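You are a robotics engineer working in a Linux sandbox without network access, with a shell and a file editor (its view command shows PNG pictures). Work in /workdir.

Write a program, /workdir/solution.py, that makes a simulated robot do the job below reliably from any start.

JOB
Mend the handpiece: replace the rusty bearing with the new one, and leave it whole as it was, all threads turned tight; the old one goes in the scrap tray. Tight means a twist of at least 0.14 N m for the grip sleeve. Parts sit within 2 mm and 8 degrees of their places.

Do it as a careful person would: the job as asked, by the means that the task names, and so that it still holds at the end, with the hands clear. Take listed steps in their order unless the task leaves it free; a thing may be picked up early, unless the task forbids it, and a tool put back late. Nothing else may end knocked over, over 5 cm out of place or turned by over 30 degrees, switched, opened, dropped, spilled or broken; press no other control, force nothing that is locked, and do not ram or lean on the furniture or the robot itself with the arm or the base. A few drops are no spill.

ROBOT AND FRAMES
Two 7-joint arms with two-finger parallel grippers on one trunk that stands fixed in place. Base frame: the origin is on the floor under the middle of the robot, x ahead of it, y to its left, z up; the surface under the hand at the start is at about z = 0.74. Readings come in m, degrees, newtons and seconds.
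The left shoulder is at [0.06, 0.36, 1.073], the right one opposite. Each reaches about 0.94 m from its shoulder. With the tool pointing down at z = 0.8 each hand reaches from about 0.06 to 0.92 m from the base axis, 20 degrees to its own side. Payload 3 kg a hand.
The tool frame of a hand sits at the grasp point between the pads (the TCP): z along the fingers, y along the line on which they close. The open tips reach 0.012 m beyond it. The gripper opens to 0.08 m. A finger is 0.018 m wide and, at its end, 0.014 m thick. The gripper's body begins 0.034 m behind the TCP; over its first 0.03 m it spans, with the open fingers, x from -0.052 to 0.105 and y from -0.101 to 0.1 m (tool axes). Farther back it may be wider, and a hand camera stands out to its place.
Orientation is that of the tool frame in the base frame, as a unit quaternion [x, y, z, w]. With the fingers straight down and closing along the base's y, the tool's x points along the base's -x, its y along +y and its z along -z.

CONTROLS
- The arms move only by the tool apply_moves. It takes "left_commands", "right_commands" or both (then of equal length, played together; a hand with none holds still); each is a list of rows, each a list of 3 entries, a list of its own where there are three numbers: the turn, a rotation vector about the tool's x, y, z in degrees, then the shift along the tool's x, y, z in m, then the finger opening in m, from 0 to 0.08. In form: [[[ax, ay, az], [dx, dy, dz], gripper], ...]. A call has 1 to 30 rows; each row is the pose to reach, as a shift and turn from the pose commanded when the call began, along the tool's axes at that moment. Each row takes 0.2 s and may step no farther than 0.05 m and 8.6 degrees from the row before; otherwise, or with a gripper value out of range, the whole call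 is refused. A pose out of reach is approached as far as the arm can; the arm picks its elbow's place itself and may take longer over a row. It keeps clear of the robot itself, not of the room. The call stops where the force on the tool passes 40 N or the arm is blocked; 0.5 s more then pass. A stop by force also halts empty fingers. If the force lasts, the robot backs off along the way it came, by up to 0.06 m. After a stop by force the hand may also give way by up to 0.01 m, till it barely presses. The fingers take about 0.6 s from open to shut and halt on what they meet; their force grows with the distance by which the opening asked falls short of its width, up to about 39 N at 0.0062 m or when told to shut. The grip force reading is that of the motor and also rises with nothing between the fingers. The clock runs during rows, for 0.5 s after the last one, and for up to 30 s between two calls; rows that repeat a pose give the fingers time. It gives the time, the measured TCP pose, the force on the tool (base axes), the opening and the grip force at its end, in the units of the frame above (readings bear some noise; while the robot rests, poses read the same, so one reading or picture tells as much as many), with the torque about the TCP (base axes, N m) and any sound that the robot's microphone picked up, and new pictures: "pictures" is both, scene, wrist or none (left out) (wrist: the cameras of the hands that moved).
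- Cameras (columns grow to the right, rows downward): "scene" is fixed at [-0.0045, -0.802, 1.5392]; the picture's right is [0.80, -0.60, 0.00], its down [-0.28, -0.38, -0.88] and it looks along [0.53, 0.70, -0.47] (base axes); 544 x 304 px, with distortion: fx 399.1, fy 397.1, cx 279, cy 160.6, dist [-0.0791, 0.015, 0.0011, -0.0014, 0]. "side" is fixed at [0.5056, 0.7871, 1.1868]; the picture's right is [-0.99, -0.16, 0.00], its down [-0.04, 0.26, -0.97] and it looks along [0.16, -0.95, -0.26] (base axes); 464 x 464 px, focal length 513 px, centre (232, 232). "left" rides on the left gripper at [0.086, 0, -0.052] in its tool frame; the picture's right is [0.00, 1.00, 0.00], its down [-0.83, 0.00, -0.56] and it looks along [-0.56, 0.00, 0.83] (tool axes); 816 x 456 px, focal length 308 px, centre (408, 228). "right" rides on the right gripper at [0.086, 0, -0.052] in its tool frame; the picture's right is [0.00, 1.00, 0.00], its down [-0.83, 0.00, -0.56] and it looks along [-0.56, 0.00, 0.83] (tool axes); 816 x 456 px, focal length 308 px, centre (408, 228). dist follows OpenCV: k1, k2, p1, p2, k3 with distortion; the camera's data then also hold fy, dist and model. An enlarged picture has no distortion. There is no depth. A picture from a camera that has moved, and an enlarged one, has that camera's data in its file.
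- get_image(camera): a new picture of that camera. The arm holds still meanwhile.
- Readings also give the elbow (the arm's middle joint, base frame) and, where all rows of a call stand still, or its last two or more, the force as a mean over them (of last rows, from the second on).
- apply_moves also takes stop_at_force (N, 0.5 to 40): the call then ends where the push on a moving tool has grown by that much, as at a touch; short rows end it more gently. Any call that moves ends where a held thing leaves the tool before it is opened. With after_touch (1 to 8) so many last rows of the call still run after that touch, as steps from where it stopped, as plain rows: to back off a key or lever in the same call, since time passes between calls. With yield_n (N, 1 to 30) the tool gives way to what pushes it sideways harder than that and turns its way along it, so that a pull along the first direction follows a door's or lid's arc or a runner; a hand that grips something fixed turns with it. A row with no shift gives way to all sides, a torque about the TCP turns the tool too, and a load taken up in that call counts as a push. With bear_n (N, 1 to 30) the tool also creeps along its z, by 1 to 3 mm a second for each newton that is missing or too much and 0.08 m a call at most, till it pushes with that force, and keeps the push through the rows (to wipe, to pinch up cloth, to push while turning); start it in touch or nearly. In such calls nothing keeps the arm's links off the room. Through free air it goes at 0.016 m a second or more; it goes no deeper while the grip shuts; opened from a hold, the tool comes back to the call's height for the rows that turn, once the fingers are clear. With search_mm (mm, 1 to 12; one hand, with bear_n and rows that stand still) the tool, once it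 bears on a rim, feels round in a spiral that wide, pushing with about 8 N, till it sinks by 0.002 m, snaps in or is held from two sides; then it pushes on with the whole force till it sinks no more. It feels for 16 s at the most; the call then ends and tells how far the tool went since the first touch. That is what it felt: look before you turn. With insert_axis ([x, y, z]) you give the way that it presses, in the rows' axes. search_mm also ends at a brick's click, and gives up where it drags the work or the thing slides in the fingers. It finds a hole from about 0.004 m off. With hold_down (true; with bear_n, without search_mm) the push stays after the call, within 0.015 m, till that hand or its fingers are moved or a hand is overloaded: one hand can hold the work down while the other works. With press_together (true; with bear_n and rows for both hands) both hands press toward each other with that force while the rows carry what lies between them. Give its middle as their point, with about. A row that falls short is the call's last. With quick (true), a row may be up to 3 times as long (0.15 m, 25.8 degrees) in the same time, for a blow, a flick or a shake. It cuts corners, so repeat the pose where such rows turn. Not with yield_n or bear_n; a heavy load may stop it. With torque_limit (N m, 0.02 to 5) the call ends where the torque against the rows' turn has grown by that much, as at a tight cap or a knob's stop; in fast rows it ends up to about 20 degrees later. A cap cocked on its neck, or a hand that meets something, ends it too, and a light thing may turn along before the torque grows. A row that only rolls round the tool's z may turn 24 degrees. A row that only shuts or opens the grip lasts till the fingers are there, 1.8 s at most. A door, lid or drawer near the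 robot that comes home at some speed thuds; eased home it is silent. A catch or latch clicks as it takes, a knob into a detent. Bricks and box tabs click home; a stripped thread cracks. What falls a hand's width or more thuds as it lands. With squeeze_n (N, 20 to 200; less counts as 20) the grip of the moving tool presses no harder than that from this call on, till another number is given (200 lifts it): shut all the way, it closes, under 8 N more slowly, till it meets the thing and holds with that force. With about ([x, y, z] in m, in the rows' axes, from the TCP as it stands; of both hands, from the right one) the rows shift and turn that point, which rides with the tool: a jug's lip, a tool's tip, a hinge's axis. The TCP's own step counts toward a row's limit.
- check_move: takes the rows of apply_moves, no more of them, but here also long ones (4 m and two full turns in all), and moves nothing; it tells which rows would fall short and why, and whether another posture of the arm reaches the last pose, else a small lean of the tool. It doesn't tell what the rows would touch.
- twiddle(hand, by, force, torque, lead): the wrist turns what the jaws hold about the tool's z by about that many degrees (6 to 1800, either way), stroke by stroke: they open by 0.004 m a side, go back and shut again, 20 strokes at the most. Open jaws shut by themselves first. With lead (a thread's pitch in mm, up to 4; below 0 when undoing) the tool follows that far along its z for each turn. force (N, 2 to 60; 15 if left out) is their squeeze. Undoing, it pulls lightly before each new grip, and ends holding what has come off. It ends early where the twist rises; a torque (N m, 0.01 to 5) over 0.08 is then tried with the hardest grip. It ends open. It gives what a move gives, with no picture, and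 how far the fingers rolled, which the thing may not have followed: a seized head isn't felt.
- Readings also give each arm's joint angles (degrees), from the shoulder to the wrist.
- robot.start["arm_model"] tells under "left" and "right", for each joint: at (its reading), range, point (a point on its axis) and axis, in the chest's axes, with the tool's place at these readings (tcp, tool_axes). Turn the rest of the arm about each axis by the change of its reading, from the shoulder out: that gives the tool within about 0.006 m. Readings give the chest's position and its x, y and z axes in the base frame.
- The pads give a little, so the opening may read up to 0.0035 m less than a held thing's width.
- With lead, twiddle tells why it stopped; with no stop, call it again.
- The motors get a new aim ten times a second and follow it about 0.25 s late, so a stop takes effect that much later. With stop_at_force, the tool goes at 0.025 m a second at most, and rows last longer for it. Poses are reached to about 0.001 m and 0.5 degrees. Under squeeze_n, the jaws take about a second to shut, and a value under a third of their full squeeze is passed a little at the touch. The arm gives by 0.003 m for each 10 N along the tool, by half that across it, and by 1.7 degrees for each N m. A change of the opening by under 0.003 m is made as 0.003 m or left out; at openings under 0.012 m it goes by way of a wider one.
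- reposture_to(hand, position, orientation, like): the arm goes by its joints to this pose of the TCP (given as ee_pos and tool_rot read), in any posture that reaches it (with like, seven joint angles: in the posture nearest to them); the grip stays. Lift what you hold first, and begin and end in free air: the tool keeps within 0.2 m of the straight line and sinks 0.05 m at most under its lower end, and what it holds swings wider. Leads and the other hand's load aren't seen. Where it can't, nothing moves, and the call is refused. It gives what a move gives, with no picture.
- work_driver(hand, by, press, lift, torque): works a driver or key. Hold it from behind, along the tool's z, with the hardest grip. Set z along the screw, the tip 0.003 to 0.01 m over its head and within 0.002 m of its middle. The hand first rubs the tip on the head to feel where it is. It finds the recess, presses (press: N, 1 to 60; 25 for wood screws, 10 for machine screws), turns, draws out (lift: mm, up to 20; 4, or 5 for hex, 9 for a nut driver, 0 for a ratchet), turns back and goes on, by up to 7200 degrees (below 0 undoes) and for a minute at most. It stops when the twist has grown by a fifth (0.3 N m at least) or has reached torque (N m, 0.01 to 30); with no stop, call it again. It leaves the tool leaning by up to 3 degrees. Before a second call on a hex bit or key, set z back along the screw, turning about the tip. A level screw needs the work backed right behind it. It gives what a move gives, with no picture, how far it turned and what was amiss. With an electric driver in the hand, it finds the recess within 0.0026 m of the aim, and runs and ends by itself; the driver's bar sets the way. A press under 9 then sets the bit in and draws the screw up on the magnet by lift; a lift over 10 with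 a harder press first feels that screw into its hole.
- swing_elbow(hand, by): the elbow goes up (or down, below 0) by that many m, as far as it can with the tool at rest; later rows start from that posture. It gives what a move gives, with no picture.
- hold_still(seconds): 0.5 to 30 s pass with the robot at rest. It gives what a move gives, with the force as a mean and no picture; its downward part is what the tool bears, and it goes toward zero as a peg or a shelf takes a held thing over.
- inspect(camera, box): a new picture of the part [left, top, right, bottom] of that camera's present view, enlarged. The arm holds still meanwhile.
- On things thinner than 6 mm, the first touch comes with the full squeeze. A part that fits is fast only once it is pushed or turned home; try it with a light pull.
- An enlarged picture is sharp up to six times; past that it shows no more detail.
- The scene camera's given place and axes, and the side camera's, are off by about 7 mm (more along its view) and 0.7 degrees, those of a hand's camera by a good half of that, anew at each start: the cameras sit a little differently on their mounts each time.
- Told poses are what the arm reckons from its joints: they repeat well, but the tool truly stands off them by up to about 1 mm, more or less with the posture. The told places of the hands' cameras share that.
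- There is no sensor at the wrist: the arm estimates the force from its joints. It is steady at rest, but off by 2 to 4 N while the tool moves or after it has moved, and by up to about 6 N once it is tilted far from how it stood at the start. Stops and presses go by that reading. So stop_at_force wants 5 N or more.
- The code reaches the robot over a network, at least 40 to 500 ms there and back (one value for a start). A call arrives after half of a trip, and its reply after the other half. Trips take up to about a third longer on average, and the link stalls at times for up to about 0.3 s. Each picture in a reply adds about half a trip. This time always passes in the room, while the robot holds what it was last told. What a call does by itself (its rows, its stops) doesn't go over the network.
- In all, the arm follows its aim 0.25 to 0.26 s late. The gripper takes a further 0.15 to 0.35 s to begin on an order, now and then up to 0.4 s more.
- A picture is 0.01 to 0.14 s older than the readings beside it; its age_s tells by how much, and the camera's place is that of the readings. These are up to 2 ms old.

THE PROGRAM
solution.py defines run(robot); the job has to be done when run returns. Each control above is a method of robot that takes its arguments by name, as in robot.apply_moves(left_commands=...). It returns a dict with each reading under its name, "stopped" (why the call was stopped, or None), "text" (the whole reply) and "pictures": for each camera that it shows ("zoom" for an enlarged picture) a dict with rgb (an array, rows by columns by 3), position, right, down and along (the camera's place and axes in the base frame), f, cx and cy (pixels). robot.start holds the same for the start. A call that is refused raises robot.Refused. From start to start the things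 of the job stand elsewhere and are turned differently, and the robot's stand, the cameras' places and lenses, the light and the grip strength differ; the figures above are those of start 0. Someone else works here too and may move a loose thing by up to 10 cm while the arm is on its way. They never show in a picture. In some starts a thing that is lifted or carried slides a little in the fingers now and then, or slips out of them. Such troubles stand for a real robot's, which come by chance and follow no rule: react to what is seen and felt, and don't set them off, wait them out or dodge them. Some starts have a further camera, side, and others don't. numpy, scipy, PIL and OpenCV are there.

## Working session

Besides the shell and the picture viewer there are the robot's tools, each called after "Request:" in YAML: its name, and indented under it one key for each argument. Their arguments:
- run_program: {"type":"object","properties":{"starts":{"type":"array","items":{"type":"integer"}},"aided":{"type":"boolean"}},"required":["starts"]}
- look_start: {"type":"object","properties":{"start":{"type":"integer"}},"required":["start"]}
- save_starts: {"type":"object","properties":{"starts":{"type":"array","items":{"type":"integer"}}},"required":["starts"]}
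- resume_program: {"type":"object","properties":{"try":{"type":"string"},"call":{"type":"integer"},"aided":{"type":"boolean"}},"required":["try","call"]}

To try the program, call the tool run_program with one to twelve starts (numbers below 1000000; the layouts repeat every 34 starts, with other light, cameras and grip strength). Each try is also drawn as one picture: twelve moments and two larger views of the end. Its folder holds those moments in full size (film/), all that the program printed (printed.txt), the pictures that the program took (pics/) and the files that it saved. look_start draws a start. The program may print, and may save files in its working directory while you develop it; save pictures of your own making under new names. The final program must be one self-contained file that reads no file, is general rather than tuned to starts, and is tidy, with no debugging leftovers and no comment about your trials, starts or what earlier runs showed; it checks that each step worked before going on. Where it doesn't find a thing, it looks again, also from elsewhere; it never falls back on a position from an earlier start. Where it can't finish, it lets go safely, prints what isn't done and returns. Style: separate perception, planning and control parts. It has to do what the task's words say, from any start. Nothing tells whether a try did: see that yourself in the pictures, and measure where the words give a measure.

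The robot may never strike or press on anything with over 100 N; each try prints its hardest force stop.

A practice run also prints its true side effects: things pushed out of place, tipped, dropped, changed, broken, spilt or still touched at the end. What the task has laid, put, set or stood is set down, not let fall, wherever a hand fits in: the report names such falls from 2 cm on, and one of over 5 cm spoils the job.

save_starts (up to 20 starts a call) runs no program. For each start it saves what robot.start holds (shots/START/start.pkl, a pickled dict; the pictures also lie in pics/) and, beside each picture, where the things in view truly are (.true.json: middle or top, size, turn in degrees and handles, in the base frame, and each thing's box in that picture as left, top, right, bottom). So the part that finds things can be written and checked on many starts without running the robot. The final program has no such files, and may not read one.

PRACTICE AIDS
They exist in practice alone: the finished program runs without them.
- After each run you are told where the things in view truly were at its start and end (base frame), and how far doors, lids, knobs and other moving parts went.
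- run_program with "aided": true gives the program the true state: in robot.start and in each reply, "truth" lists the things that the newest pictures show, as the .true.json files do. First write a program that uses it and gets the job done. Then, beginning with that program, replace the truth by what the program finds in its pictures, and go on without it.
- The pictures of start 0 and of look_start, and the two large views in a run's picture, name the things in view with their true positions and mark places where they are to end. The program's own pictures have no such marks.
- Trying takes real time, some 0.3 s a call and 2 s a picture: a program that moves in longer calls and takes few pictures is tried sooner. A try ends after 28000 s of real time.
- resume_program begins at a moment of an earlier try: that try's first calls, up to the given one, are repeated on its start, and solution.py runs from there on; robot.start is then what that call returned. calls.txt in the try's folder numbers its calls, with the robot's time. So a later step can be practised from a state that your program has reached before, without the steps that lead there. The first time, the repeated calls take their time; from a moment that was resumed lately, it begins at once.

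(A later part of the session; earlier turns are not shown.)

```bash
cd /workdir; grep -v "wring\|is_home\|fingers rolled\|> drive\|> enter\|stands_out" runs/036_start0/log.txt | awk '/fit new bearing/{f=1} f||/TEST|TROUBLE|identify|check:/' | cut -c1-190 | head -150
```

```text
  47.6 c30     identify new bearing True at [ 0.6013 -0.0315  0.74  ]
  67.7 c43  TEST DROP ('stow_bur', 'bur', 0.9, array([-0.05,  0.1 ,  0.  ]), -40)
  81.7 c52    TROUBLE in check_hold : the bur is no longer in the fingers
 122.9 c78      identify bur True at [0.5785 0.1185 0.74  ]
 144.3 c90  TROUBLE in lay_aside : the left hand cannot get to [0.55 0.17 0.86]
 291.1 c121  TEST DROP ('set_down', 'grip sleeve', 0.88, array([-0.14, -0.  ,  0.  ]), -45)
 307.6 c129    TROUBLE in check_hold : the grip sleeve is no longer in the fingers
 322.7 c140      identify grip sleeve False at [0.5623 0.0193 0.74  ]
 358.3 c158      identify grip sleeve False at [0.5555 0.021  0.74  ]
 364.7 c161      identify grip sleeve False at [0.6561 0.0551 0.745 ]
 369.6 c164      identify grip sleeve False at [0.6561 0.0258 0.745 ]
 375.8 c167      identify grip sleeve False at [0.6561 0.0845 0.745 ]
 380.7 c170      identify grip sleeve False at [0.6561 0.1138 0.745 ]
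 393.8 c176      identify grip sleeve False at [0.6677 0.0474 0.786 ]
 403.5 c182      identify grip sleeve False at [0.6677 0.0698 0.786 ]
 410.1 c185      identify grip sleeve False at [0.6788 0.0258 0.745 ]
 423.0 c191      identify grip sleeve True at [0.6677 0.0922 0.786 ]
 507.2 c236  TEST DROP ('set_down', 'spring', 0.86, array([-0.08,  0.2 ,  0.  ]), -50)
 521.3 c244    TROUBLE in check_hold : the spring is no longer in the fingers
 531.2 c252      identify spring False at [0.5619 0.0194 0.74  ]
 559.1 c267      identify spring False at [0.5557 0.0199 0.74  ]
 568.7 c273      identify spring True at [0.6043 0.2827 0.74  ]
 590.1 c284  TEST DROP ('set_down', 'spacer', 0.86, array([-0.22,  0.05,  0.  ]), -50)
 603.8 c292    TROUBLE in check_hold : the spacer is no longer in the fingers
 613.6 c300      identify spacer False at [0.5629 0.0199 0.74  ]
 641.6 c315      identify spacer False at [0.5558 0.0206 0.74  ]
 651.4 c321      identify spacer True at [0.3612 0.1711 0.74  ]
 764.8 c363 > fit new bearing
 764.8 c363  > pick_up new bearing
 764.8 c364     choose_grasp new bearing az 169 tilt 0 p [ 0.5988 -0.0312  0.7535] skew 0 shift 0 off 0 hold -0 left room 18.7
 775.5 c368      strays o084 ['[0.562 0.017] 48x26', '[0.568 0.049] 36x18']
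 775.5 c369     choose_grasp new bearing az 119 tilt 22 p [ 0.5988 -0.0312  0.7555] skew 0 shift 0 off 0 hold 22 left room 15.3
 782.8 c372      fit o085 rusty bearing sup 0.86 seen 1.00 at [ 0.5981 -0.0319  0.74  ] lean 0.0 err [0.1 0.1 0.5] tilt 0
 788.1 c375     grip  left p [ 0.5981 -0.0324  0.7554] lag -0.0 w 0.0148 q7 -40 tilt 22
 789.4 c377       fit o086 rusty bearing sup 0.83 seen 0.74 at [ 0.5982 -0.0323  0.7635] lean 0.5 err [ 0.2 -0.3 -1. ] tilt 0
 789.4 c377     check_hold  foot [-6.1 -0.  15.2] tilt 21.7 w 0.0148
 789.4 c377  > set_down 
 789.4 c379     spot_on_table  az 73 tilt 22 p [0.5691 0.042  0.7563]
 797.1 c382       fit o087 rusty bearing sup 0.87 seen 0.74 at [0.5689 0.042  0.8037] lean 0.3 err [-0.1  0.  -0.8] tilt 1
 797.1 c382     check_hold  foot [-6.1 -0.  15.2] tilt 21.4 w 0.0148
 797.1 c383      strays o088 ['[0.556 0.036] 40x27']
 797.1 c385     spot_on_table  az 145 tilt 21 p [0.4789 0.1171 0.7563]
 805.4 c388       fit o089 rusty bearing sup 0.90 seen 0.74 at [0.4794 0.117  0.8043] lean 0.1 err [ 0.4 -0.1 -1.2] tilt 1
 805.4 c388     check_hold  foot [-6.  -0.  15.2] tilt 21.3 w 0.0148
 805.4 c389      strays o090 ['[0.552 0.036] 32x21']
 813.4 c395     feel_down  False to 0.7548 p [0.4789 0.1163 0.7557] lag 3.0 w 0.0148
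 817.5 c399      fit o091 rusty bearing sup 0.85 seen 1.00 at [0.4779 0.1178 0.74  ] lean 0.0 err [-0.1  0.8  0.5] tilt 0
 817.5 c399  > pick_up new bearing
 817.5 c400     choose_grasp new bearing az 145 tilt 0 p [0.4779 0.1178 0.7535] skew 0 shift 0 off 0 hold -0 left room 41.8
 823.1 c403      strays o092 ['[0.569 0.032] 52x22']
 823.1 c404     choose_grasp new bearing az 145 tilt 0 p [0.4779 0.1178 0.7535] skew 0 shift 0 off 0 hold -0 left room 41.8
 825.4 c406      fit o093 rusty bearing sup 0.86 seen 1.00 at [0.4776 0.1176 0.74  ] lean 0.0 err [-0.4  0.6  0.5] tilt 0
 829.5 c408     grip  left p [0.4774 0.1172 0.7542] lag 0.5 w 0.0148 q7 -50 tilt 0
 830.8 c410       fit o094 rusty bearing sup 0.91 seen 0.71 at [0.4781 0.1171 0.7643] lean 0.3 err [ 0.1  0.  -0.2] tilt 0
 830.8 c410     check_hold  foot [ 0.  -0.  14.3] tilt -0.2 w 0.0148
 834.8 c412      fit o095 rusty bearing sup 0.93 seen 0.71 at [0.6901 0.0703 0.9325] lean 0.1 err [ 0.1  0.3 -1. ] tilt 1
 834.8 c412    check_hold  foot [ 0.  -0.  14.3] tilt -0.4 w 0.0148
 860.4 c420    enter new bearing True
 905.1 c430      fit o096 rusty bearing sup 0.80 seen 1.00 at [0.6905 0.0703 0.8372] lean 0.6 err [ 0.5  0.2 -0.3] tilt 0
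 914.1 c434    grip  left p [0.6904 0.0703 0.8505] lag 0.0 w 0.0160 q7 36 tilt 34
 943.1 c442      fit o097 rusty bearing sup 0.79 seen 1.00 at [0.6901 0.0703 0.8257] lean 0.7 err [ 0.1  0.3 -0.8] tilt 0
 943.1 c442 > fit spacer
 943.1 c442  > pick_up spacer
 943.1 c443     choose_grasp spacer az 143 tilt 0 p [0.3637 0.1719 0.7565] skew 0 shift 0 off 0 hold -0 left room 117.3
 953.6 c449      fit o098 spacer sup 0.77 seen 1.00 at [0.3622 0.1712 0.74  ] lean 0.0 err [ 0.2  0.2 -0. ] tilt 180
 959.0 c452     grip  left p [0.3624 0.1711 0.7567] lag 0.2 w 0.0109 q7 -63 tilt 0
 960.2 c454       fit o099 spacer sup 0.70 seen 0.62 at [0.3627 0.1708 0.7643] lean 0.3 err [ 0.7 -0.3 -0.7] tilt 180
 960.2 c454     check_hold  foot [ 0.   0.  16.9] tilt -0.2 w 0.0109
 964.9 c456      fit o100 spacer sup 0.69 seen 0.61 at [0.6917 0.071  0.9294] lean 0.1 err [ 0.7 -0.1 -0.6] tilt 180
 964.9 c456    check_hold  foot [ 0.1 -0.  16.9] tilt -0.3 w 0.0108
 975.1 c464     feel_down  True to 0.8939 p [0.6899 0.0698 0.8928] lag -0.3 w 0.0107
 975.1 c464    enter spacer True
 978.5 c467     feel_down  False to 0.8499 p [0.6898 0.0694 0.8844] lag 3.3 w 0.0105
 982.6 c471      fit o101 spacer sup 0.86 seen 1.00 at [0.6897 0.0698 0.8679] lean 0.3 err [-0.3  0.8 -0.1] tilt 180
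 987.9 c474    grip  left p [0.6902 0.07   0.8848] lag -0.1 w 0.0104 q7 -26 tilt 0
 999.0 c484     feel_down  False to 0.8495 p [0.6905 0.0694 0.8501] lag 5.2 w 0.0104
1003.6 c488      fit o102 spacer sup 0.72 seen 1.00 at [0.6905 0.0698 0.8326] lean 0.4 err [ 0.5  0.8 -0.4] tilt 180
1003.6 c488 > fit spring
1003.6 c488  > pick_up spring
1003.6 c489     choose_grasp spring az 167 tilt 0 p [0.6045 0.2846 0.7533] skew 0 shift 0 off 0 hold 0 left room 34.3
1013.0 c495      fit o103 spring sup 0.78 seen 1.00 at [0.6034 0.2834 0.7398] lean 0.0 err [-0.6  0.4 -0.3] tilt 0
1018.3 c498     grip  left p [0.6031 0.2835 0.7534] lag 0.1 w 0.0109 q7 -46 tilt 0
1019.5 c500       fit o104 spring sup 0.74 seen 0.81 at [0.6041 0.2829 0.7642] lean 0.5 err [ 0.1 -0.2  0.2] tilt 0
1019.5 c500     check_hold  foot [ 0.   0.  13.4] tilt -0.2 w 0.0109
1023.7 c502      fit o105 spring sup 0.74 seen 0.81 at [0.6904 0.0697 0.9333] lean 0.4 err [ 0.4  0.7 -0.7] tilt 0
1023.7 c502    check_hold  foot [ 0.   0.  13.4] tilt -0.3 w 0.0109
1035.5 c511     feel_down  True to 0.8904 p [0.69   0.0702 0.8897] lag 0.4 w 0.0109
1035.5 c511    enter spring True
1044.6 c519     feel_down  True to 0.8584 p [0.69   0.0702 0.8583] lag 1.0 w 0.0109
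1049.1 c523      fit o106 spring sup 0.71 seen 1.00 at [0.6905 0.0698 0.8441] lean 0.4 err [ 0.5 -0.2 -1. ] tilt 0
1049.1 c523 > fit front bearing
1049.1 c523  > pick_up front bearing
1049.1 c524     choose_grasp front bearing az 158 tilt 0 p [0.5538 0.2071 0.753 ] skew 0 shift 0 off 0 hold -0 left room 46.1
1058.2 c530      fit o107 front bearing sup 0.84 seen 1.00 at [0.5539 0.2069 0.74  ] lean 0.0 err [-0.1  0.9  0. ] tilt 0
1062.2 c532     grip  left p [0.5539 0.2067 0.7535] lag 0.4 w 0.0129 q7 -48 tilt 0
1063.5 c534       fit o108 front bearing sup 0.89 seen 0.72 at [0.5542 0.2067 0.7644] lean 0.3 err [ 0.2 -0.3 -0.5] tilt 0
1063.5 c534     check_hold  foot [ 0.  -0.  13.9] tilt -0.0 w 0.0129
1067.3 c536      fit o109 front bearing sup 0.87 seen 0.72 at [0.6906 0.0705 0.9332] lean 0.3 err [ 0.6 -0.5 -0.8] tilt 0
1067.3 c536    check_hold  foot [ 0.  -0.  13.9] tilt -0.2 w 0.0129
1092.7 c544    enter front bearing True
1124.0 c552      fit o110 front bearing sup 0.73 seen 1.00 at [0.6905 0.0702 0.8546] lean 0.7 err [ 0.5  0.2 -0.4] tilt 0
1124.0 c552 > fit grip sleeve
1124.0 c552  > pick_up grip sleeve
1124.0 c552     choose_grasp grip sleeve None
1124.0 c552   TROUBLE in pick_up : the grip sleeve cannot be got at
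1124.0 c552 > recover grip sleeve
1124.0 c552  > release 
1127.0 c553  > find grip sleeve
1130.2 c556      fit o111 grip sleeve sup 0.38 seen 1.00 at [0.6893 0.071  0.8111] lean 1.7 err [134.7  49.2  85.1] tilt 96
1134.1 c559      fit o112 grip sleeve sup 0.42 seen 1.00 at [0.6892 0.0697 0.8102] lean 1.1 err [134.7  48.8  84.2] tilt 96
1139.0 c562      fit o113 grip sleeve sup 0.40 seen 1.00 at [0.6907 0.0698 0.8136] lean 0.4 err [135.5  48.8  87.6] tilt 96
1139.0 c562   > search grip sleeve
1144.8 c565       strays o114 ['[0.555 0.045] 28x12']
1149.7 c568        fit o115 grip sleeve sup 0.49 seen 1.00 at [0.5599 0.001  0.755 ] lean 93.8 err [4.6 7.  0.2] tilt 96
1149.7 c568        fit o116 grip sleeve sup 0.46 seen 1.00 at [0.5523 0.0341 0.74  ] lean 0.0 err [-2.7 13.1 14. ] tilt 96
1155.8 c571        fit o117 grip sleeve sup 0.40 seen 1.00 at [ 0.5663 -0.0031  0.7549] lean 93.6 err [11.4  2.9  0.2] tilt 96
1155.8 c571      identify grip sleeve False at [0.5552 0.0447 0.74  ]
1155.8 c571    > look_around 
1178.1 c583       strays o118 ['[0.559 0.039] 15x5', '[0.556 0.018] 59x28']
1185.4 c586        fit o119 grip sleeve sup 0.55 seen 1.00 at [ 0.5628 -0.0004  0.7551] lean 94.0 err [-0.4  4.2  0.2] tilt 96
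1185.4 c586        fit o120 grip sleeve sup 0.44 seen 1.00 at [0.5537 0.0407 0.74  ] lean 0.0 err [-1.3 19.7 14. ] tilt 96
1191.6 c589        fit o121 grip sleeve sup 0.48 seen 1.00 at [ 0.5658 -0.0007  0.755 ] lean 93.7 err [2.6 3.9 0.2] tilt 96
1191.6 c589      identify grip sleeve True at [0.5586 0.0386 0.74  ]
1191.6 c589 > fit grip sleeve
1191.6 c589  > pick_up grip sleeve
1191.6 c590     choose_grasp grip sleeve az 108 tilt -26 p [0.5596 0.0186 0.7585] skew 0 shift 0 off 0 hold 68 left room 8.4
1199.5 c595      fit o122 grip sleeve sup 0.30 seen 1.00 at [ 0.5665 -0.004   0.7553] lean 94.5 err [3.3 0.6 0.2] tilt 96
1199.5 c595   TROUBLE in pick_up : the grip sleeve does not rest where it should
1199.5 c595 > recover grip sleeve
1199.5 c595  > release 
1202.2 c596  > find grip sleeve
1202.2 c596   > search grip sleeve
1205.6 c599       strays o123 ['[0.556 0.019] 60x30']
1208.4 c602        fit o124 grip sleeve sup 0.75 seen 1.00 at [0.5525 0.049  0.7562] lean 96.3 err [1.5 1.5 0.2] tilt 96
1208.4 c602        fit o125 grip sleeve sup 0.43 seen 1.00 at [0.5654 0.0326 0.74  ] lean 0.0 err [10.4 11.6 14. ] tilt 96
1214.7 c605        fit o126 grip sleeve sup 0.66 seen 1.00 at [0.5507 0.0481 0.756 ] lean 96.0 err [-0.1  0.6  0.2] tilt 96
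1214.7 c605      identify grip sleeve True at [0.5562 0.0193 0.74  ]
1214.7 c605 > fit grip sleeve
1214.7 c605  > pick_up grip sleeve
1214.7 c606     choose_grasp grip sleeve az 99 tilt 48 p [0.5538 0.0286 0.7593] skew 0 shift 0 off 0 hold -48 left room 14.2
1223.3 c611      fit o127 grip sleeve sup 0.61 seen 1.00 at [0.5518 0.0485 0.7568] lean 96.8 err [0.7 0.9 0.6] tilt 96
1227.6 c613     grip  left p [0.5546 0.0285 0.7595] lag -0.1 w 0.0257 q7 -50 tilt 48
1228.9 c615       fit o128 grip sleeve sup 0.76 seen 0.29 at [0.5523 0.0477 0.7821] lean 97.0 err [0.1 0.2 0.8] tilt 95
1228.9 c615     check_hold  foot [10.6 -0.  15.8] tilt -48.8 w 0.0257
1228.9 c615  > set_down 
1228.9 c617     spot_on_table  az 123 tilt -31 p [0.5696 0.0412 0.7632]
1236.3 c620       fit o129 grip sleeve sup 0.87 seen 0.29 at [0.5697 0.0418 0.8483] lean 18.0 err [ 0.2  0.8 -0. ] tilt 16
1236.3 c620     check_hold  foot [10.7 -0.1 16. ] tilt -48.6 w 0.0257
1243.9 c626     feel_down  False to 0.7619 p [0.5689 0.0417 0.7633] lag 2.0 w 0.0256
1249.3 c630      fit o130 grip sleeve sup 0.73 seen 1.00 at [0.5694 0.0422 0.74  ] lean 0.0 err [-0.6  1.2 -0. ] tilt 0
```

```bash
cd /workdir; wc -l dev/src/*.py; cat dev/build.sh; cat dev/x1.py; ls runs | tail -20
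```

```text
   120 dev/src/00_head.py
   155 dev/src/10_shapes.py
    80 dev/src/15_parts.py
   197 dev/src/20_fit.py
   137 dev/src/25_table.py
   147 dev/src/28_locate.py
   485 dev/src/40_plan.py
   230 dev/src/50_control.py
   646 dev/src/60_job.py
  2197 total
#!/bin/bash
cd /workdir/dev
if [ "$1" = final ]; then cat src/*.py > ../solution.py; else cat src/*.py debug.py $1 > ../solution.py; fi
python3 -c "import ast;ast.parse(open('/workdir/solution.py').read())"; wc -l ../solution.py
_DROPS += [('stow_bur','bur',0.90,np.array([-.05,.10,0]),-40), ('set_down','nose cone',0.86,np.array([-.14,.10,0]),-50), ('set_down','grip sleeve',0.88,np.array([-.14,-.0,0]),-45),
           ('set_down','spring',0.86,np.array([-.08,.2,0]),-50), ('set_down','spacer',0.86,np.array([-.22,.05,0]),-50)]
033_start16
033_start22
034_start0
034_start1
034_start16
034_start22
035_start35
035_start36
035_start37
035_start38
035_start39
035_start42
035_start45
035_start49
035_start55
035_start60
035_start61
035_start62
036_start0
036_start6
```

```bash
cd /workdir; cat dev/src/60_job.py
```

```text
# ======================================================================================
# The job: finding things
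# ======================================================================================

LOOKOUT_SHIFTS = ((0, 0.2, 0), (0, -0.2, 0), (-0.2, 0, 0))
SWING = 40              # how far a bearing is wrung to either side with the fingers upright
RING_SWING = 24         # and with the fingers tilted
RING_TILT = 34.0        # this takes the palm past the end of the spindle


def needed(found, complaint):
    if found is None:
        raise Trouble(complaint)
    return found


class Scout:
    """Moves the cameras about to find out where things are."""

    def __init__(self, robot):
        self.arms = [Arm(robot, side) for side in ('left', 'right')]
        self.worker = self.arm = None       # the arm that works at the handpiece, and the one now in use
        self.bench = self.axis = None
        self.post = None                    # the worker's upright stance over the spindle
        self.liked_roll = 0                 # differs from attempt to attempt, to come at things from other sides
        self.mounted = {part: part.seat for part in STACK}      # the height of each part that is on the handpiece
        self.height_bias = {}               # how much too high each shape looks there

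    # Bringing the arms into place

    def retire(self, arm):
        rest = np.array([0.35, 0.45 * arm.limb.sign, 1.2])
        arm.travel(Stance(rest, arm.limb.azimuth_at(rest, 0)))

    def other(self, arm):
        return self.arms[arm is self.arms[0]]

    def use(self, arm):
        """Make an arm the one in use, with the other out of its way."""
        if arm is not self.arm:
            self.retire(self.other(arm))
            self.arm = arm

    def use_for_looking(self, place):
        """Stay with the arm in use if it holds something or is near enough to a place, else take the nearer one."""
        if self.arm is None or (self.arm.hold is None and norm(self.arm.limb.shoulder - place) > 0.92):
            self.use(min(self.arms, key=lambda arm: norm(arm.limb.shoulder - place)))

    def first_in_reach(self, arm, ranked, sweep=lambda stance: [stance]):
        """The first of some ranked stances that an arm can take, or None."""
        for stance in islice(ranked, 60):
            self.use(arm)
            if arm.can_reach(*sweep(stance)):
                return stance
        return None

    def stance_at_handpiece(self, z, tilt, swing=0):
        """A stance of the worker over the spindle from which it can swing to both sides, or None."""
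        def sweep(stance):
            return [stance.swung(angle, self.axis) for angle in sorted({0, -swing, swing}, key=abs)]

        limb = self.worker.limb
        candidates = stances_over(limb, at_height(self.axis, z), [tilt], self.liked_roll, swing)
        ranked = rank_stances(limb, candidates, SLEEVE.opening, self.bench.obstacles(handpiece=False), sweep=sweep)
        return self.first_in_reach(self.worker, ranked, sweep)

    def look_around(self, place):
        """Pictures from high over a place, or from as near to it as the arm gets."""
        self.use_for_looking(place)
        lookout, views = self.arm.limb.nearest_over(place, 0.68, 1.12), []
        for roll in (90, 0, -90, -180):
            self.arm.travel(Stance(lookout, self.arm.limb.azimuth_at(lookout, roll)))
            self.arm.check_mount()
            views.append(self.arm.look())
        return views

    def hover_to_see(self, place, turn=0):
        """Bring a camera within good sight of a place on the table, with the fixture not in between."""
        self.use_for_looking(place)
        limb, aside = self.arm.limb, (place - self.axis)[:2]
        roll = limb.roll_for(place, heading(aside)) if norm(aside) < 0.09 else self.liked_roll
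        candidates = stances_over(limb, limb.nearest_over(place, 0.75, LOOKING_Z), [0], roll + np.copysign(turn, -45 - roll))
        ranked = rank_stances(limb, candidates, self.arm.opening, self.bench.obstacles())
        self.arm.travel(next(ranked, candidates[0].at_height(1.05)))

    # The larger things

    def seek(self, name, test, size, views, centre):
        """Find a flat thing in the pictures, adding some from other places until it is found."""
        for shift in (None, *LOOKOUT_SHIFTS):
            if shift:
                views += self.look_around(centre + shift)
            pose = find_rectangle(views, centre, 0.5, test, size)
            if pose is not None:
                return pose
        raise DeadEnd(f'the {name} is nowhere to be seen')

    def survey(self):
        views = [arm.view_of(arm.first_picture) for arm in self.arms]
        plate = self.seek('fixture', is_blue, PLATE_SIZE, views, np.array([0.7, 0, TABLE_Z]))
        self.worker = min(self.arms, key=lambda arm: norm(arm.limb.shoulder - plate.p))
        self.use(self.worker)
        views += self.look_around(plate.p)
        tray = self.seek('tray', is_red, TRAY_SIZE, views, plate.p)
        block = self.seek('bur block', is_wood, BLOCK_SIZE, views, plate.p)
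        self.axis = self.find_axis(plate.p)
        self.bench = Bench(Pose(at_height(self.axis, TABLE_Z), plate.R), find_card(views, plate.p), tray, block,
                           TopView(views, plate.p, 0.36, 3 * MM), self.mounted)
        self.post = needed(self.stance_at_handpiece(LOWEST_TCP_OVER_SPINDLE, 0, SWING + 5),
                           'there is no room for the hand at the handpiece')
        self.search(NEW_BEARING, plate.p, views)

    def find_axis(self, near):
        """Place the spindle by the nose cone, seen from three sides."""
        self.use(self.worker)
        arm, cone, views = self.arm, Pose(at_height(near, CONE.seat)), []
        for roll in (-170, -85, 0):
            arm.travel(Stance(at_height(cone.p, 0.95), arm.limb.azimuth_at(cone.p, roll)))
            view = arm.zoom(cone.place(CONE.shape.middle), 0.065)
            fit = locate_resting(CONE, view, cone, 0.012)
            if fit.support > CONE.sure:
                cone = fit.pose
                views.append(view)
        if len(views) < 2:
            raise Trouble('the handpiece cannot be made out on its fixture')
        return at_height(cone.p + refine_shape(CONE.shape, views, cone, [0.002] * 3, [0, 0, 0]).pose.p, 0) / 2

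    def find_tray(self):
        self.hover_to_see(self.bench.tray.p)
        self.bench.tray = self.seek('tray', is_red, TRAY_SIZE, [self.arm.look()], self.bench.tray.p)

    def find_block(self):
        self.hover_to_see(self.bench.block.p)
        self.bench.block = self.seek('bur block', is_wood, BLOCK_SIZE, [self.arm.look()], self.bench.block.p)

    # The parts

    def sees_on_spindle(self, part, highest, sure):
        """Look for a part from its seat up to a height, from three sides if need be, and note where it is."""
        self.use(self.worker)
        self.arm.set_jaws(part.opening)
        lowest, top = part.seat - 0.003, highest + part.shape.length
        for turn in (0, SWING, -SWING):
            self.arm.travel(self.post.swung(turn, self.axis).at_height(max(top + 0.018, SPINDLE_TOP + 0.013)))
            view = self.arm.zoom(at_height(self.axis, (lowest + top) / 2), part.width + 0.8 * (top - lowest))
            fit = locate_on_axis(part, view, self.axis, lowest, highest)
            if fit.support > sure:
                self.mounted[part] = fit.pose.p[2] - self.height_bias.get(part.shape, 0.0)
                return True
        return False

    def sees_resting(self, part, guess, reach):
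        """Look for a part that rests about as guessed, and note where it is."""
        view = self.arm.zoom(guess.place(part.shape.middle), 2 * reach + part.width + part.shape.length)
        fit = locate_resting(part, view, guess, reach)
        settled = self.bench.settled(part, fit.pose)
        if norm(anchor(part, settled) - anchor(part, fit.pose)) > 0.0015:
            fit = locate_resting(part, view, settled, 0.008)
        if fit.support > part.sure:
            self.bench.loose[part] = self.bench.settled(part, fit.pose)
        return fit.support > part.sure

    def strays(self, views, centre, reach):
        """What the pictures show on the table besides the things whose places are known."""
        hold = self.arm.hold
        held = [part_points(hold.part, self.arm.pose @ hold.pose)] if hold else []
        return find_strays(views, self.bench.bodies() + held, centre, reach)

    def places_to_search(self, near, views):
        """Places where a part may be, each with its reach.  More pictures are taken as they are needed."""
        def odd_places(pictures, centre, reach):
            return [(patch.pose.p, 0.006 + min(patch.length / 2, 0.02)) for patch in self.strays(pictures, centre, reach)[:6]]

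        if views:
            yield from odd_places(views, near, 0.35)
        self.hover_to_see(near)
        yield from odd_places([self.arm.look()], near, 0.15)
        yield from odd_places(self.look_around(near), near, 0.35)
        yield from ((place, 0.018) for place in self.bench.nooks(near))
        for centre in self.bench.plate.p + LOOKOUT_SHIFTS:
            yield from odd_places(self.look_around(centre), centre, 0.4)

    def identify(self, part, place, reach):
        """Whether a part is near a place, in any pose; it has to be seen there from two sides."""
        self.hover_to_see(place)
        view = self.arm.zoom(place + part.shape.radius * UP, 2 * reach + part.width + part.shape.length)
        fit = locate_in_any_pose(part, view, place, reach)
        middle = fit.pose.place(part.shape.middle)
        taken = any(norm(pose.place(other.shape.middle) - middle) < 0.008 for other, pose in self.bench.loose.items())
        if taken or fit.support < part.sure or not resembles(part, view, fit.pose):
            return False
        self.hover_to_see(middle, turn=70)
        return self.sees_resting(part, fit.pose, 0.008)

    def search(self, part, near, views=()):
        near = at_height(near, TABLE_Z)
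        if not any(self.identify(part, place, reach) for place, reach in self.places_to_search(near, views)):
            raise DeadEnd(f'the {part.name} is nowhere to be seen')

    def find(self, part, near):
        """Find out where a part is that was last known near a place."""
        at_handpiece = self.mounted.pop(part, None) or norm((near - self.axis)[:2]) < 0.03
        self.bench.loose.pop(part, None)
        if at_handpiece and self.sees_on_spindle(part, max(part.mouth, SPINDLE_TOP) + 0.002, part.sure):
            return
        if part is BUR:
            self.find_block()
            if self.sees_resting(BUR, self.bench.bur_in_block(), 0.006):
                return
        self.search(part, near)

    def check_hold(self):
        """See how the part now sits in the fingers."""
        arm, part = self.arm, self.arm.hold.part
        if not arm.is_loaded:
            raise Trouble(f'the {part.name} is no longer in the fingers')
        if arm.hold.askew:
            return arm.hold
        middle, size = (arm.pose @ arm.hold.pose).place(part.shape.middle), 0.008 + part.width + part.shape.length
        found, support = locate_in_fingers(arm.zoom(middle, size), arm.hold)
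        if support < part.sure + 0.17:
            shifted, better = locate_in_fingers(arm.zoom(middle - 0.2 * size * UP, 1.4 * size), arm.hold, freely=True)
            if better > support + 0.06:
                found, support = shifted, better
        if support < 0.35:
            raise Trouble(f'the {part.name} cannot be made out in the fingers')
        arm.hold = found
        return found


# ======================================================================================
# The job: taking and putting
# ======================================================================================

class Handler(Scout):
    """Takes parts from the table, and puts them there, in the tray or in the bur block."""

    def grip(self, stance, opening, hold):
        """Shut the fingers in a stance, so as to get an expected hold."""
        arm, part = self.arm, hold.part
        arm.set_jaws(opening)
        arm.settle(stance, 0.0005)
        arm.set_jaws(0.0)
        narrowest, widest = (min(part.width, part.shape.length), opening - 0.005) if hold.askew else (part.width,) * 2
        if not narrowest - 0.0045 < arm.width < widest + 0.001:
            arm.set_jaws(opening)
            raise Trouble(f'the fingers did not close on the {part.name}')
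        arm.hold = hold

    def let_go(self):
        arm = self.arm
        arm.relax()
        hold, arm.hold = arm.hold, None
        arm.set_jaws(min(arm.width + 0.012, 0.08) if hold.askew else hold.part.opening)

    def carrying_to(self, azimuth, foot):
        """The stance in which the held part stands upright with its foot at a place."""
        hold = self.arm.hold
        return Stance(foot, azimuth, hold.tilt).bringing(hold.foot, foot)

    def glance(self, place):
        """What has come to be near a place since the table was surveyed."""
        return self.strays([self.arm.look()], at_height(place, TABLE_Z), 0.13)

    def choose_grasp(self, part, arms, strays=()):
        """The best grasp for a resting part, or None.  Its arm is then the one in use."""
        pose, obstacles = self.bench.loose[part], self.bench.around(part, strays)
        for arm in arms:
            grasp = self.first_in_reach(arm, ways_to_take(arm.limb, part, pose, obstacles, self.liked_roll), stance_of)
            if grasp:
                return grasp
        return None

    def stance_aside(self, part, stance):
        """A stance for looking at a standing part from about a quarter turn off a given one, or None."""
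        candidates = [other for other in stances_over(self.arm.limb, stance.p + 0.03 * UP, TILTS, self.arm.roll)
                      if 60 < abs(other.azimuth - stance.azimuth) < 110]
        return self.first_in_reach(self.arm, rank_stances(self.arm.limb, candidates, part.opening, self.bench.obstacles(part)))

    def look_closely(self, part, stance):
        """Place a resting part from just over a stance.  Returns the plane in which its axis is seen."""
        pose = self.bench.loose[part]
        self.arm.travel(overlooking(stance, part_points(part, pose)[:, 2].max()))
        if not self.sees_resting(part, pose, 0.006):
            raise Trouble(f'the {part.name} does not rest where it should')
        return sight_plane(self.bench.loose[part], self.arm.pose)

    def pick_up(self, part, arm):
        """Take a resting part with an arm or, if that cannot get at it, with the other."""
        grasp = needed(self.choose_grasp(part, (arm, self.other(arm))), f'the {part.name} cannot be got at')
        arm = self.arm
        arm.set_jaws(grasp.opening)
        arm.travel(hovering(grasp.stance, None))
        strays = self.glance(grasp.stance.p)
        grasp = (strays and self.choose_grasp(part, [arm], strays)) or grasp
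        aside = self.stance_aside(part, grasp.stance) if part is BUR and grasp.pose.is_upright else None
< truncated lines 299-325 >
... self.bench.loose[part] = resting
        self.look_closely(part, arm.stance)

    def set_down(self, taker):
        """Put the held part on a bare spot, standing if it can be, where an arm can take it well."""
        arm, strays = self.arm, []
        for _ in range(3):
            stance, spot = needed(self.spot_on_table(taker, strays) or self.spot_on_table(taker),
                                  f'there is no room to set the {arm.hold.part.name} down')
            arm.travel(hovering(stance, arm.hold))
            tilt, seen = placing_tilt(self.check_hold()), self.glance(spot)
            strays += seen
            in_the_way = seen and arm.limb.clearance(stance, arm.hold.part.opening,
                                                     self.bench.obstacles(strays=seen)) < AMPLE_CLEARANCE
            if abs(tilt - stance.tilt) < 4 and not in_the_way:
                break
        self.land(stance, spot)

    def lay_in_tray(self):
        """Lay the held part in the tray.  Returns False if the arm in use cannot get there."""
        self.find_tray()
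        arm = self.arm
        stance = self.first_in_reach(arm, tray_landings(self.bench, arm.limb, arm.hold, self.liked_roll))
        if stance:
            spot = at_height(stance.pose.place(arm.hold.pose.place(arm.hold.part.shape.middle)), TRAY_FLOOR)
            arm.travel(hovering(stance, arm.hold))
            self.check_hold()
            self.land(stance, spot)
        return stance is not None

    def stance_at_block(self, tilts):
        limb, place = self.worker.limb, self.bench.bur_in_block().place(BUR.grip * UP)
        candidates = stances_over(limb, place, tilts, self.liked_roll)
        return self.first_in_reach(self.worker, rank_stances(limb, candidates, BUR.opening, self.bench.obstacles()))

    def stow_bur(self):
        """Stand the held bur in the middle hole of its block.  Returns False if it does not get in there."""
        arm = self.arm
        self.find_block()
        stance = self.stance_at_block([arm.hold.tilt])
        if stance is None:
            return False
        hole = self.bench.block.place(HOLE_PLACES[1])
        arm.travel(self.carrying_to(stance.azimuth, hole + 0.02 * UP))
        self.check_hold()
        fit = locate_holes(arm.zoom(hole, 0.05), self.bench.block)
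        if fit.support < 0.45:
            return False
        self.bench.block = fit.pose
        hole = aim = fit.pose.place(HOLE_PLACES[1])
        for _ in range(8):
            arm.settle(self.carrying_to(stance.azimuth, aim + 0.003 * UP))
            if arm.feel_down(self.carrying_to(stance.azimuth, aim - 0.004 * UP), 3.5, 0.001):
                break
            view = arm.zoom(hole, 0.04)
            tip = view.tool.place(locate_in_fingers(view, arm.hold)[0].foot)
            rim = locate_holes(view, self.bench.block).pose.place(HOLE_PLACES[1])
            aim = at_height(view.tool.place(arm.hold.foot), hole[2]) + rim - view.on_level(view.project(tip), hole[2])
            arm.move(arm.stance.raised(0.005))
        else:
            return False
        arm.feel_down(self.carrying_to(stance.azimuth, aim - HOLE_DEPTH * UP), 3.5, 0.003)
        self.let_go()
        self.bench.loose[BUR] = self.bench.bur_in_block()
        self.look_closely(BUR, arm.stance)
        return True

    def release(self):
        """Open the hand in use without letting anything fall, and raise it."""
        arm = self.arm
        if arm.is_loaded and arm.hold.part not in self.mounted:
            stance, _ = needed(self.spot_on_table(arm), f'there is no room to set the {arm.hold.part.name} down')
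            arm.travel(hovering(stance, arm.hold))
            arm.feel_down(stance, 3, 0.002)
        if arm.hold:
            self.let_go()
        arm.rise()


# ======================================================================================
# The job: work at the handpiece
# ======================================================================================

TIGHTENING_TORQUE = 0.3
THREAD_PITCH = 1.0      # in mm
ENTRY_SHIFTS = np.array([(0, 0, 0), (0, 0, 0), (1, 0, 0), (-1, 0, 0), (0, 1, 0), (0, -1, 0), (2, 0, 0), (-2, 0, 0)]) * MM


class Fitter(Handler):
    """Takes parts off the handpiece and puts them on."""

    def __init__(self, robot):
        super().__init__(robot)
        self.slack = set()      # the parts that still have to be turned tight or snapped in

    def grip_on_spindle(self, part, lowest=np.inf):
        """Grip a mounted part so that it can be pulled off, or brought down to a height."""
        self.use(self.worker)
        foot = at_height(self.axis, self.mounted[part])
        stance = self.post.at_height(max(foot[2] + part.grip, LOWEST_TCP_OVER_SPINDLE))
        if is_deep(part, min(foot[2], lowest)):
            stance = needed(self.stance_at_handpiece(foot[2] + 0.013, RING_TILT, RING_SWING),
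                            f'there is no room to get at the {part.name}')
            stance = stance.bringing(tip_edge(RING_TILT), foot - 0.002 * UP - MM * towards(stance.azimuth))
        elif part is BUR:
            at_block = self.stance_at_block(TILTS)
            stance = (at_block and self.stance_at_handpiece(stance.p[2], at_block.tilt)) or stance
        self.grip(stance, part.opening, Hold.of(part, stance.pose, Pose(foot)))

    def leave_on_spindle(self, part):
        """Let go of a part on the spindle and see where it is then."""
        height = self.arm.pose.place(self.arm.hold.foot)[2]
        self.let_go()
        if not self.sees_on_spindle(part, max(height, part.seat) + 0.012, 0.3):
            raise Trouble(f'the {part.name} is not seen on the spindle')

    def note_seat(self, part):
        """See how a part looks in its right place, before it is first touched."""
        if part.shape not in self.height_bias:
            self.sees_on_spindle(part, part.seat + 0.012, 0.3)
            bias = self.mounted[part] - part.seat
            self.height_bias[part.shape] = bias if abs(bias) < 0.002 else 0.0
            self.mounted[part] = part.seat

    def take_off(self, part):
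        """Take a part off the handpiece and lift it clear."""
        arm = self.worker
        self.note_seat(part)
        for _ in range(3):
            if is_deep(part, self.mounted[part]):
                self.grip_on_spindle(part)
                arm.wring(arm.stance, self.axis, RING_SWING, arm.aim.p[2] + 0.022, 0.00004)
                self.leave_on_spindle(part)
        if is_deep(part, self.mounted[part]):
            raise Trouble(f'the {part.name} does not come up the spindle')
        self.grip_on_spindle(part)
        self.slack |= {part} & {SLEEVE, CONE, BUR}
        stance = arm.stance
        clear_z = stance.p[2] + max(part.mouth, SPINDLE_TOP) - self.mounted[part] + 0.003
        if part in BEARINGS:
            arm.wring(stance, self.axis, SWING, clear_z, 0.000035)
            for _ in range(3):
                if arm.pose.p[2] < clear_z - 0.002:
                    arm.wring(stance, self.axis, SWING, arm.aim.p[2] + 0.004, 0.000035)
        else:
            if part is SLEEVE:
                if not arm.twiddle_until('come off', by=-1800, lead=-THREAD_PITCH):
                    raise Trouble('the grip sleeve does not come off its thread')
            arm.move(arm.stance.raised(0.02), speed=0.002, free=False)
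        arm.move(arm.stance.at_height(max(clear_z, arm.aim.p[2]) + 0.007), speed=0.008)
        del self.mounted[part]
        self.check_hold()

    def entry_azimuth(self):
        """The azimuth from which the worker can fit the part as it is held now, or None."""
        hold = self.arm.hold
        if self.arm is not self.worker or not hold.is_sound:
            return None
        if abs(hold.tilt) < 3:
            return self.post.azimuth
        part = hold.part
        stance = self.stance_at_handpiece(part.seat + part.grip, hold.tilt, SWING if part in BEARINGS else 0)
        return stance and stance.azimuth

    def fetch(self, part):
        """Bring a part over the spindle with a hold from which it can be fitted.  Returns the hand's azimuth."""
        for _ in range(5):
            if self.arm.hold is None:
                self.pick_up(part, self.worker)
            tilt, azimuth = self.arm.hold.tilt, self.entry_azimuth()
            if azimuth is not None:
                self.arm.cross_to(self.carrying_to(azimuth, at_height(self.axis, SPINDLE_TOP)))
                if self.check_hold().is_sound and abs(self.arm.hold.tilt - tilt) < 5:
                    return azimuth
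            self.set_down(self.worker)
        raise Trouble(f'no good hold is to be had on the {part.name}')

    def enter(self, part, azimuth):
        """Start the held part on the spindle.  Returns whether it went on."""
        arm = self.arm
        for shift in ENTRY_SHIFTS @ turned(azimuth * UP).T:
            mouth = self.carrying_to(azimuth, at_height(self.axis + shift, max(part.mouth, SPINDLE_TOP)))
            arm.settle(mouth.raised(0.006))
            if part in BEARINGS:
                arm.move(mouth.raised(0.001), speed=0.003)
                arm.wring(mouth, self.axis, SWING, mouth.p[2] - 0.009, 0.00002)
                went_on = arm.pose.p[2] < mouth.p[2] - 0.002
            else:
                depth = max(part.mouth, SPINDLE_TOP) - max(min(part.mouth, SPINDLE_TOP) - 0.005, part.seat + 0.006)
                went_on = arm.feel_down(mouth.raised(-depth), 6, 0.002)
            if went_on:
                self.mounted[part] = arm.pose.place(arm.hold.foot)[2]
                return True
            arm.move(mouth.raised(0.008), speed=0.005)
            if not self.check_hold().is_sound:
                break
        return False

    def drive(self, part):
        """Bring a part that is held on the spindle as near to its seat as this hold allows, and let go."""
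        arm = self.arm
        stance = arm.stance
        seated = stance.raised(part.seat - stance.pose.place(arm.hold.foot)[2])
        if part in BEARINGS and stance.tilt > RING_TILT - 5:
            arm.wring(stance, self.axis, RING_SWING, seated.p[2] - 0.008, 0.00003)
        elif part in BEARINGS:
            arm.wring(stance, self.axis, SWING, max(seated.p[2] - 0.007, LOWEST_TCP_OVER_SPINDLE), 0.00003)
        elif part is SLEEVE:
            arm.feel_down(seated, 5, 0.003)
            centred = abs(stance.tilt) < 1.5 and norm((stance.p - self.axis)[:2]) < 0.001
            if centred and arm.twiddle_until('torque asked', by=1800, lead=THREAD_PITCH, torque=TIGHTENING_TORQUE):
                self.slack.discard(part)
        elif part in (CONE, BUR):
            arm.feel_down(seated.raised(-0.005), 32 if part is CONE else 24, 0.002)
            if arm.clicked:
                self.slack.discard(part)
            elif arm.lag < 3 * arm.GIVE:
                del self.mounted[part]
                raise Trouble(f'the {part.name} has gone down beside its place')
        else:
            arm.feel_down(seated.at_height(max(seated.p[2], LOWEST_TCP_OVER_SPINDLE)), 4, 0.004)
        self.leave_on_spindle(part)

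    def is_home(self, part, tolerance):
        return part not in self.slack and self.mounted[part] - part.seat < (0.0025 if part is SPRING else tolerance)


# ======================================================================================
# The job: its steps
# ======================================================================================

LIKED_ROLLS = (0, 0, -60, 60, -120, 0, -60, 60)      # one for each attempt at a step


class Job(Fitter):
    """The steps.  Each goes on from wherever its part is, so that it can be tried again after trouble."""

    def lay_aside(self, part):
        if part in self.mounted:
            self.take_off(part)
        if self.arm.hold and not (part is BUR and self.stow_bur()):
            self.set_down(self.worker)

    def scrap(self, part):
        if part in self.mounted:
            self.take_off(part)
        arm = self.worker
        for _ in range(4):
            if self.bench.in_tray(part):
                return
            if self.arm.hold is None:
                self.pick_up(part, arm)
            if not self.lay_in_tray():
                arm = self.other(self.arm)
                self.set_down(arm)
        raise Trouble('the tray cannot be got at')

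    def check_scrapped(self, part):
        if self.bench.in_tray(part):
            self.find_tray()
            if not self.sees_resting(part, self.bench.loose[part], 0.012):
                self.find(part, self.bench.tray.p)
        self.scrap(part)

    def fit(self, part):
        if part not in self.mounted:
            if not self.enter(part, self.fetch(part)):
                self.set_down(self.worker)
                raise Trouble(f'the {part.name} does not go onto the spindle')
            self.drive(part)
        for _ in range(3):
            if self.is_home(part, 0.001 if part in BEARINGS else 0.0018):
                return
            self.grip_on_spindle(part, part.seat)
            self.drive(part)
        if not self.is_home(part, 0.0018):
            self.take_off(part)
            raise Trouble(f'the {part.name} does not go home')

    def recover(self, part):
        """Get the hand into free air, and find out where a part has got to."""
        arm = self.arm
        if arm.is_loaded and part not in self.mounted:
            arm.rise()
            with suppress(Trouble):
                self.check_hold()
                return
        self.release()
        self.find(part, self.bench.loose[part].p if part in self.bench.loose else arm.pose.p)

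    def persist(self, step, *part):
        for attempt, self.liked_roll in enumerate(LIKED_ROLLS):
            try:
                if attempt and part:
                    self.recover(*part)
                return step(*part)
            except Trouble as trouble:
                if isinstance(trouble, DeadEnd) or attempt == len(LIKED_ROLLS) - 1:
                    raise

    def run(self):
        steps = [('find the things on the table', self.survey)]
        steps += [(f'take the {part.name} off', self.lay_aside, part) for part in STACK[:0:-1]]
        steps += [('put the rusty bearing in the scrap tray', self.scrap, RUSTY_BEARING)]
        steps += [(f'fit the {part.name}', self.fit, part) for part in (NEW_BEARING, *STACK[1:])]
        steps += [('see that the rusty bearing is in the scrap tray', self.check_scrapped, RUSTY_BEARING)]
        try:
            while steps:
                self.persist(*steps[0][1:])
                steps.pop(0)
        except Trouble as trouble:
            print(f'Gave up: {trouble}.')
            print('Not done: ' + '; '.join(name for name, *_ in steps) + '.')
        if self.arm is not None:
            with suppress(Trouble):
                self.release()
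            with suppress(Trouble):
                self.retire(self.arm)


def run(robot):
    Job(robot).run()
```

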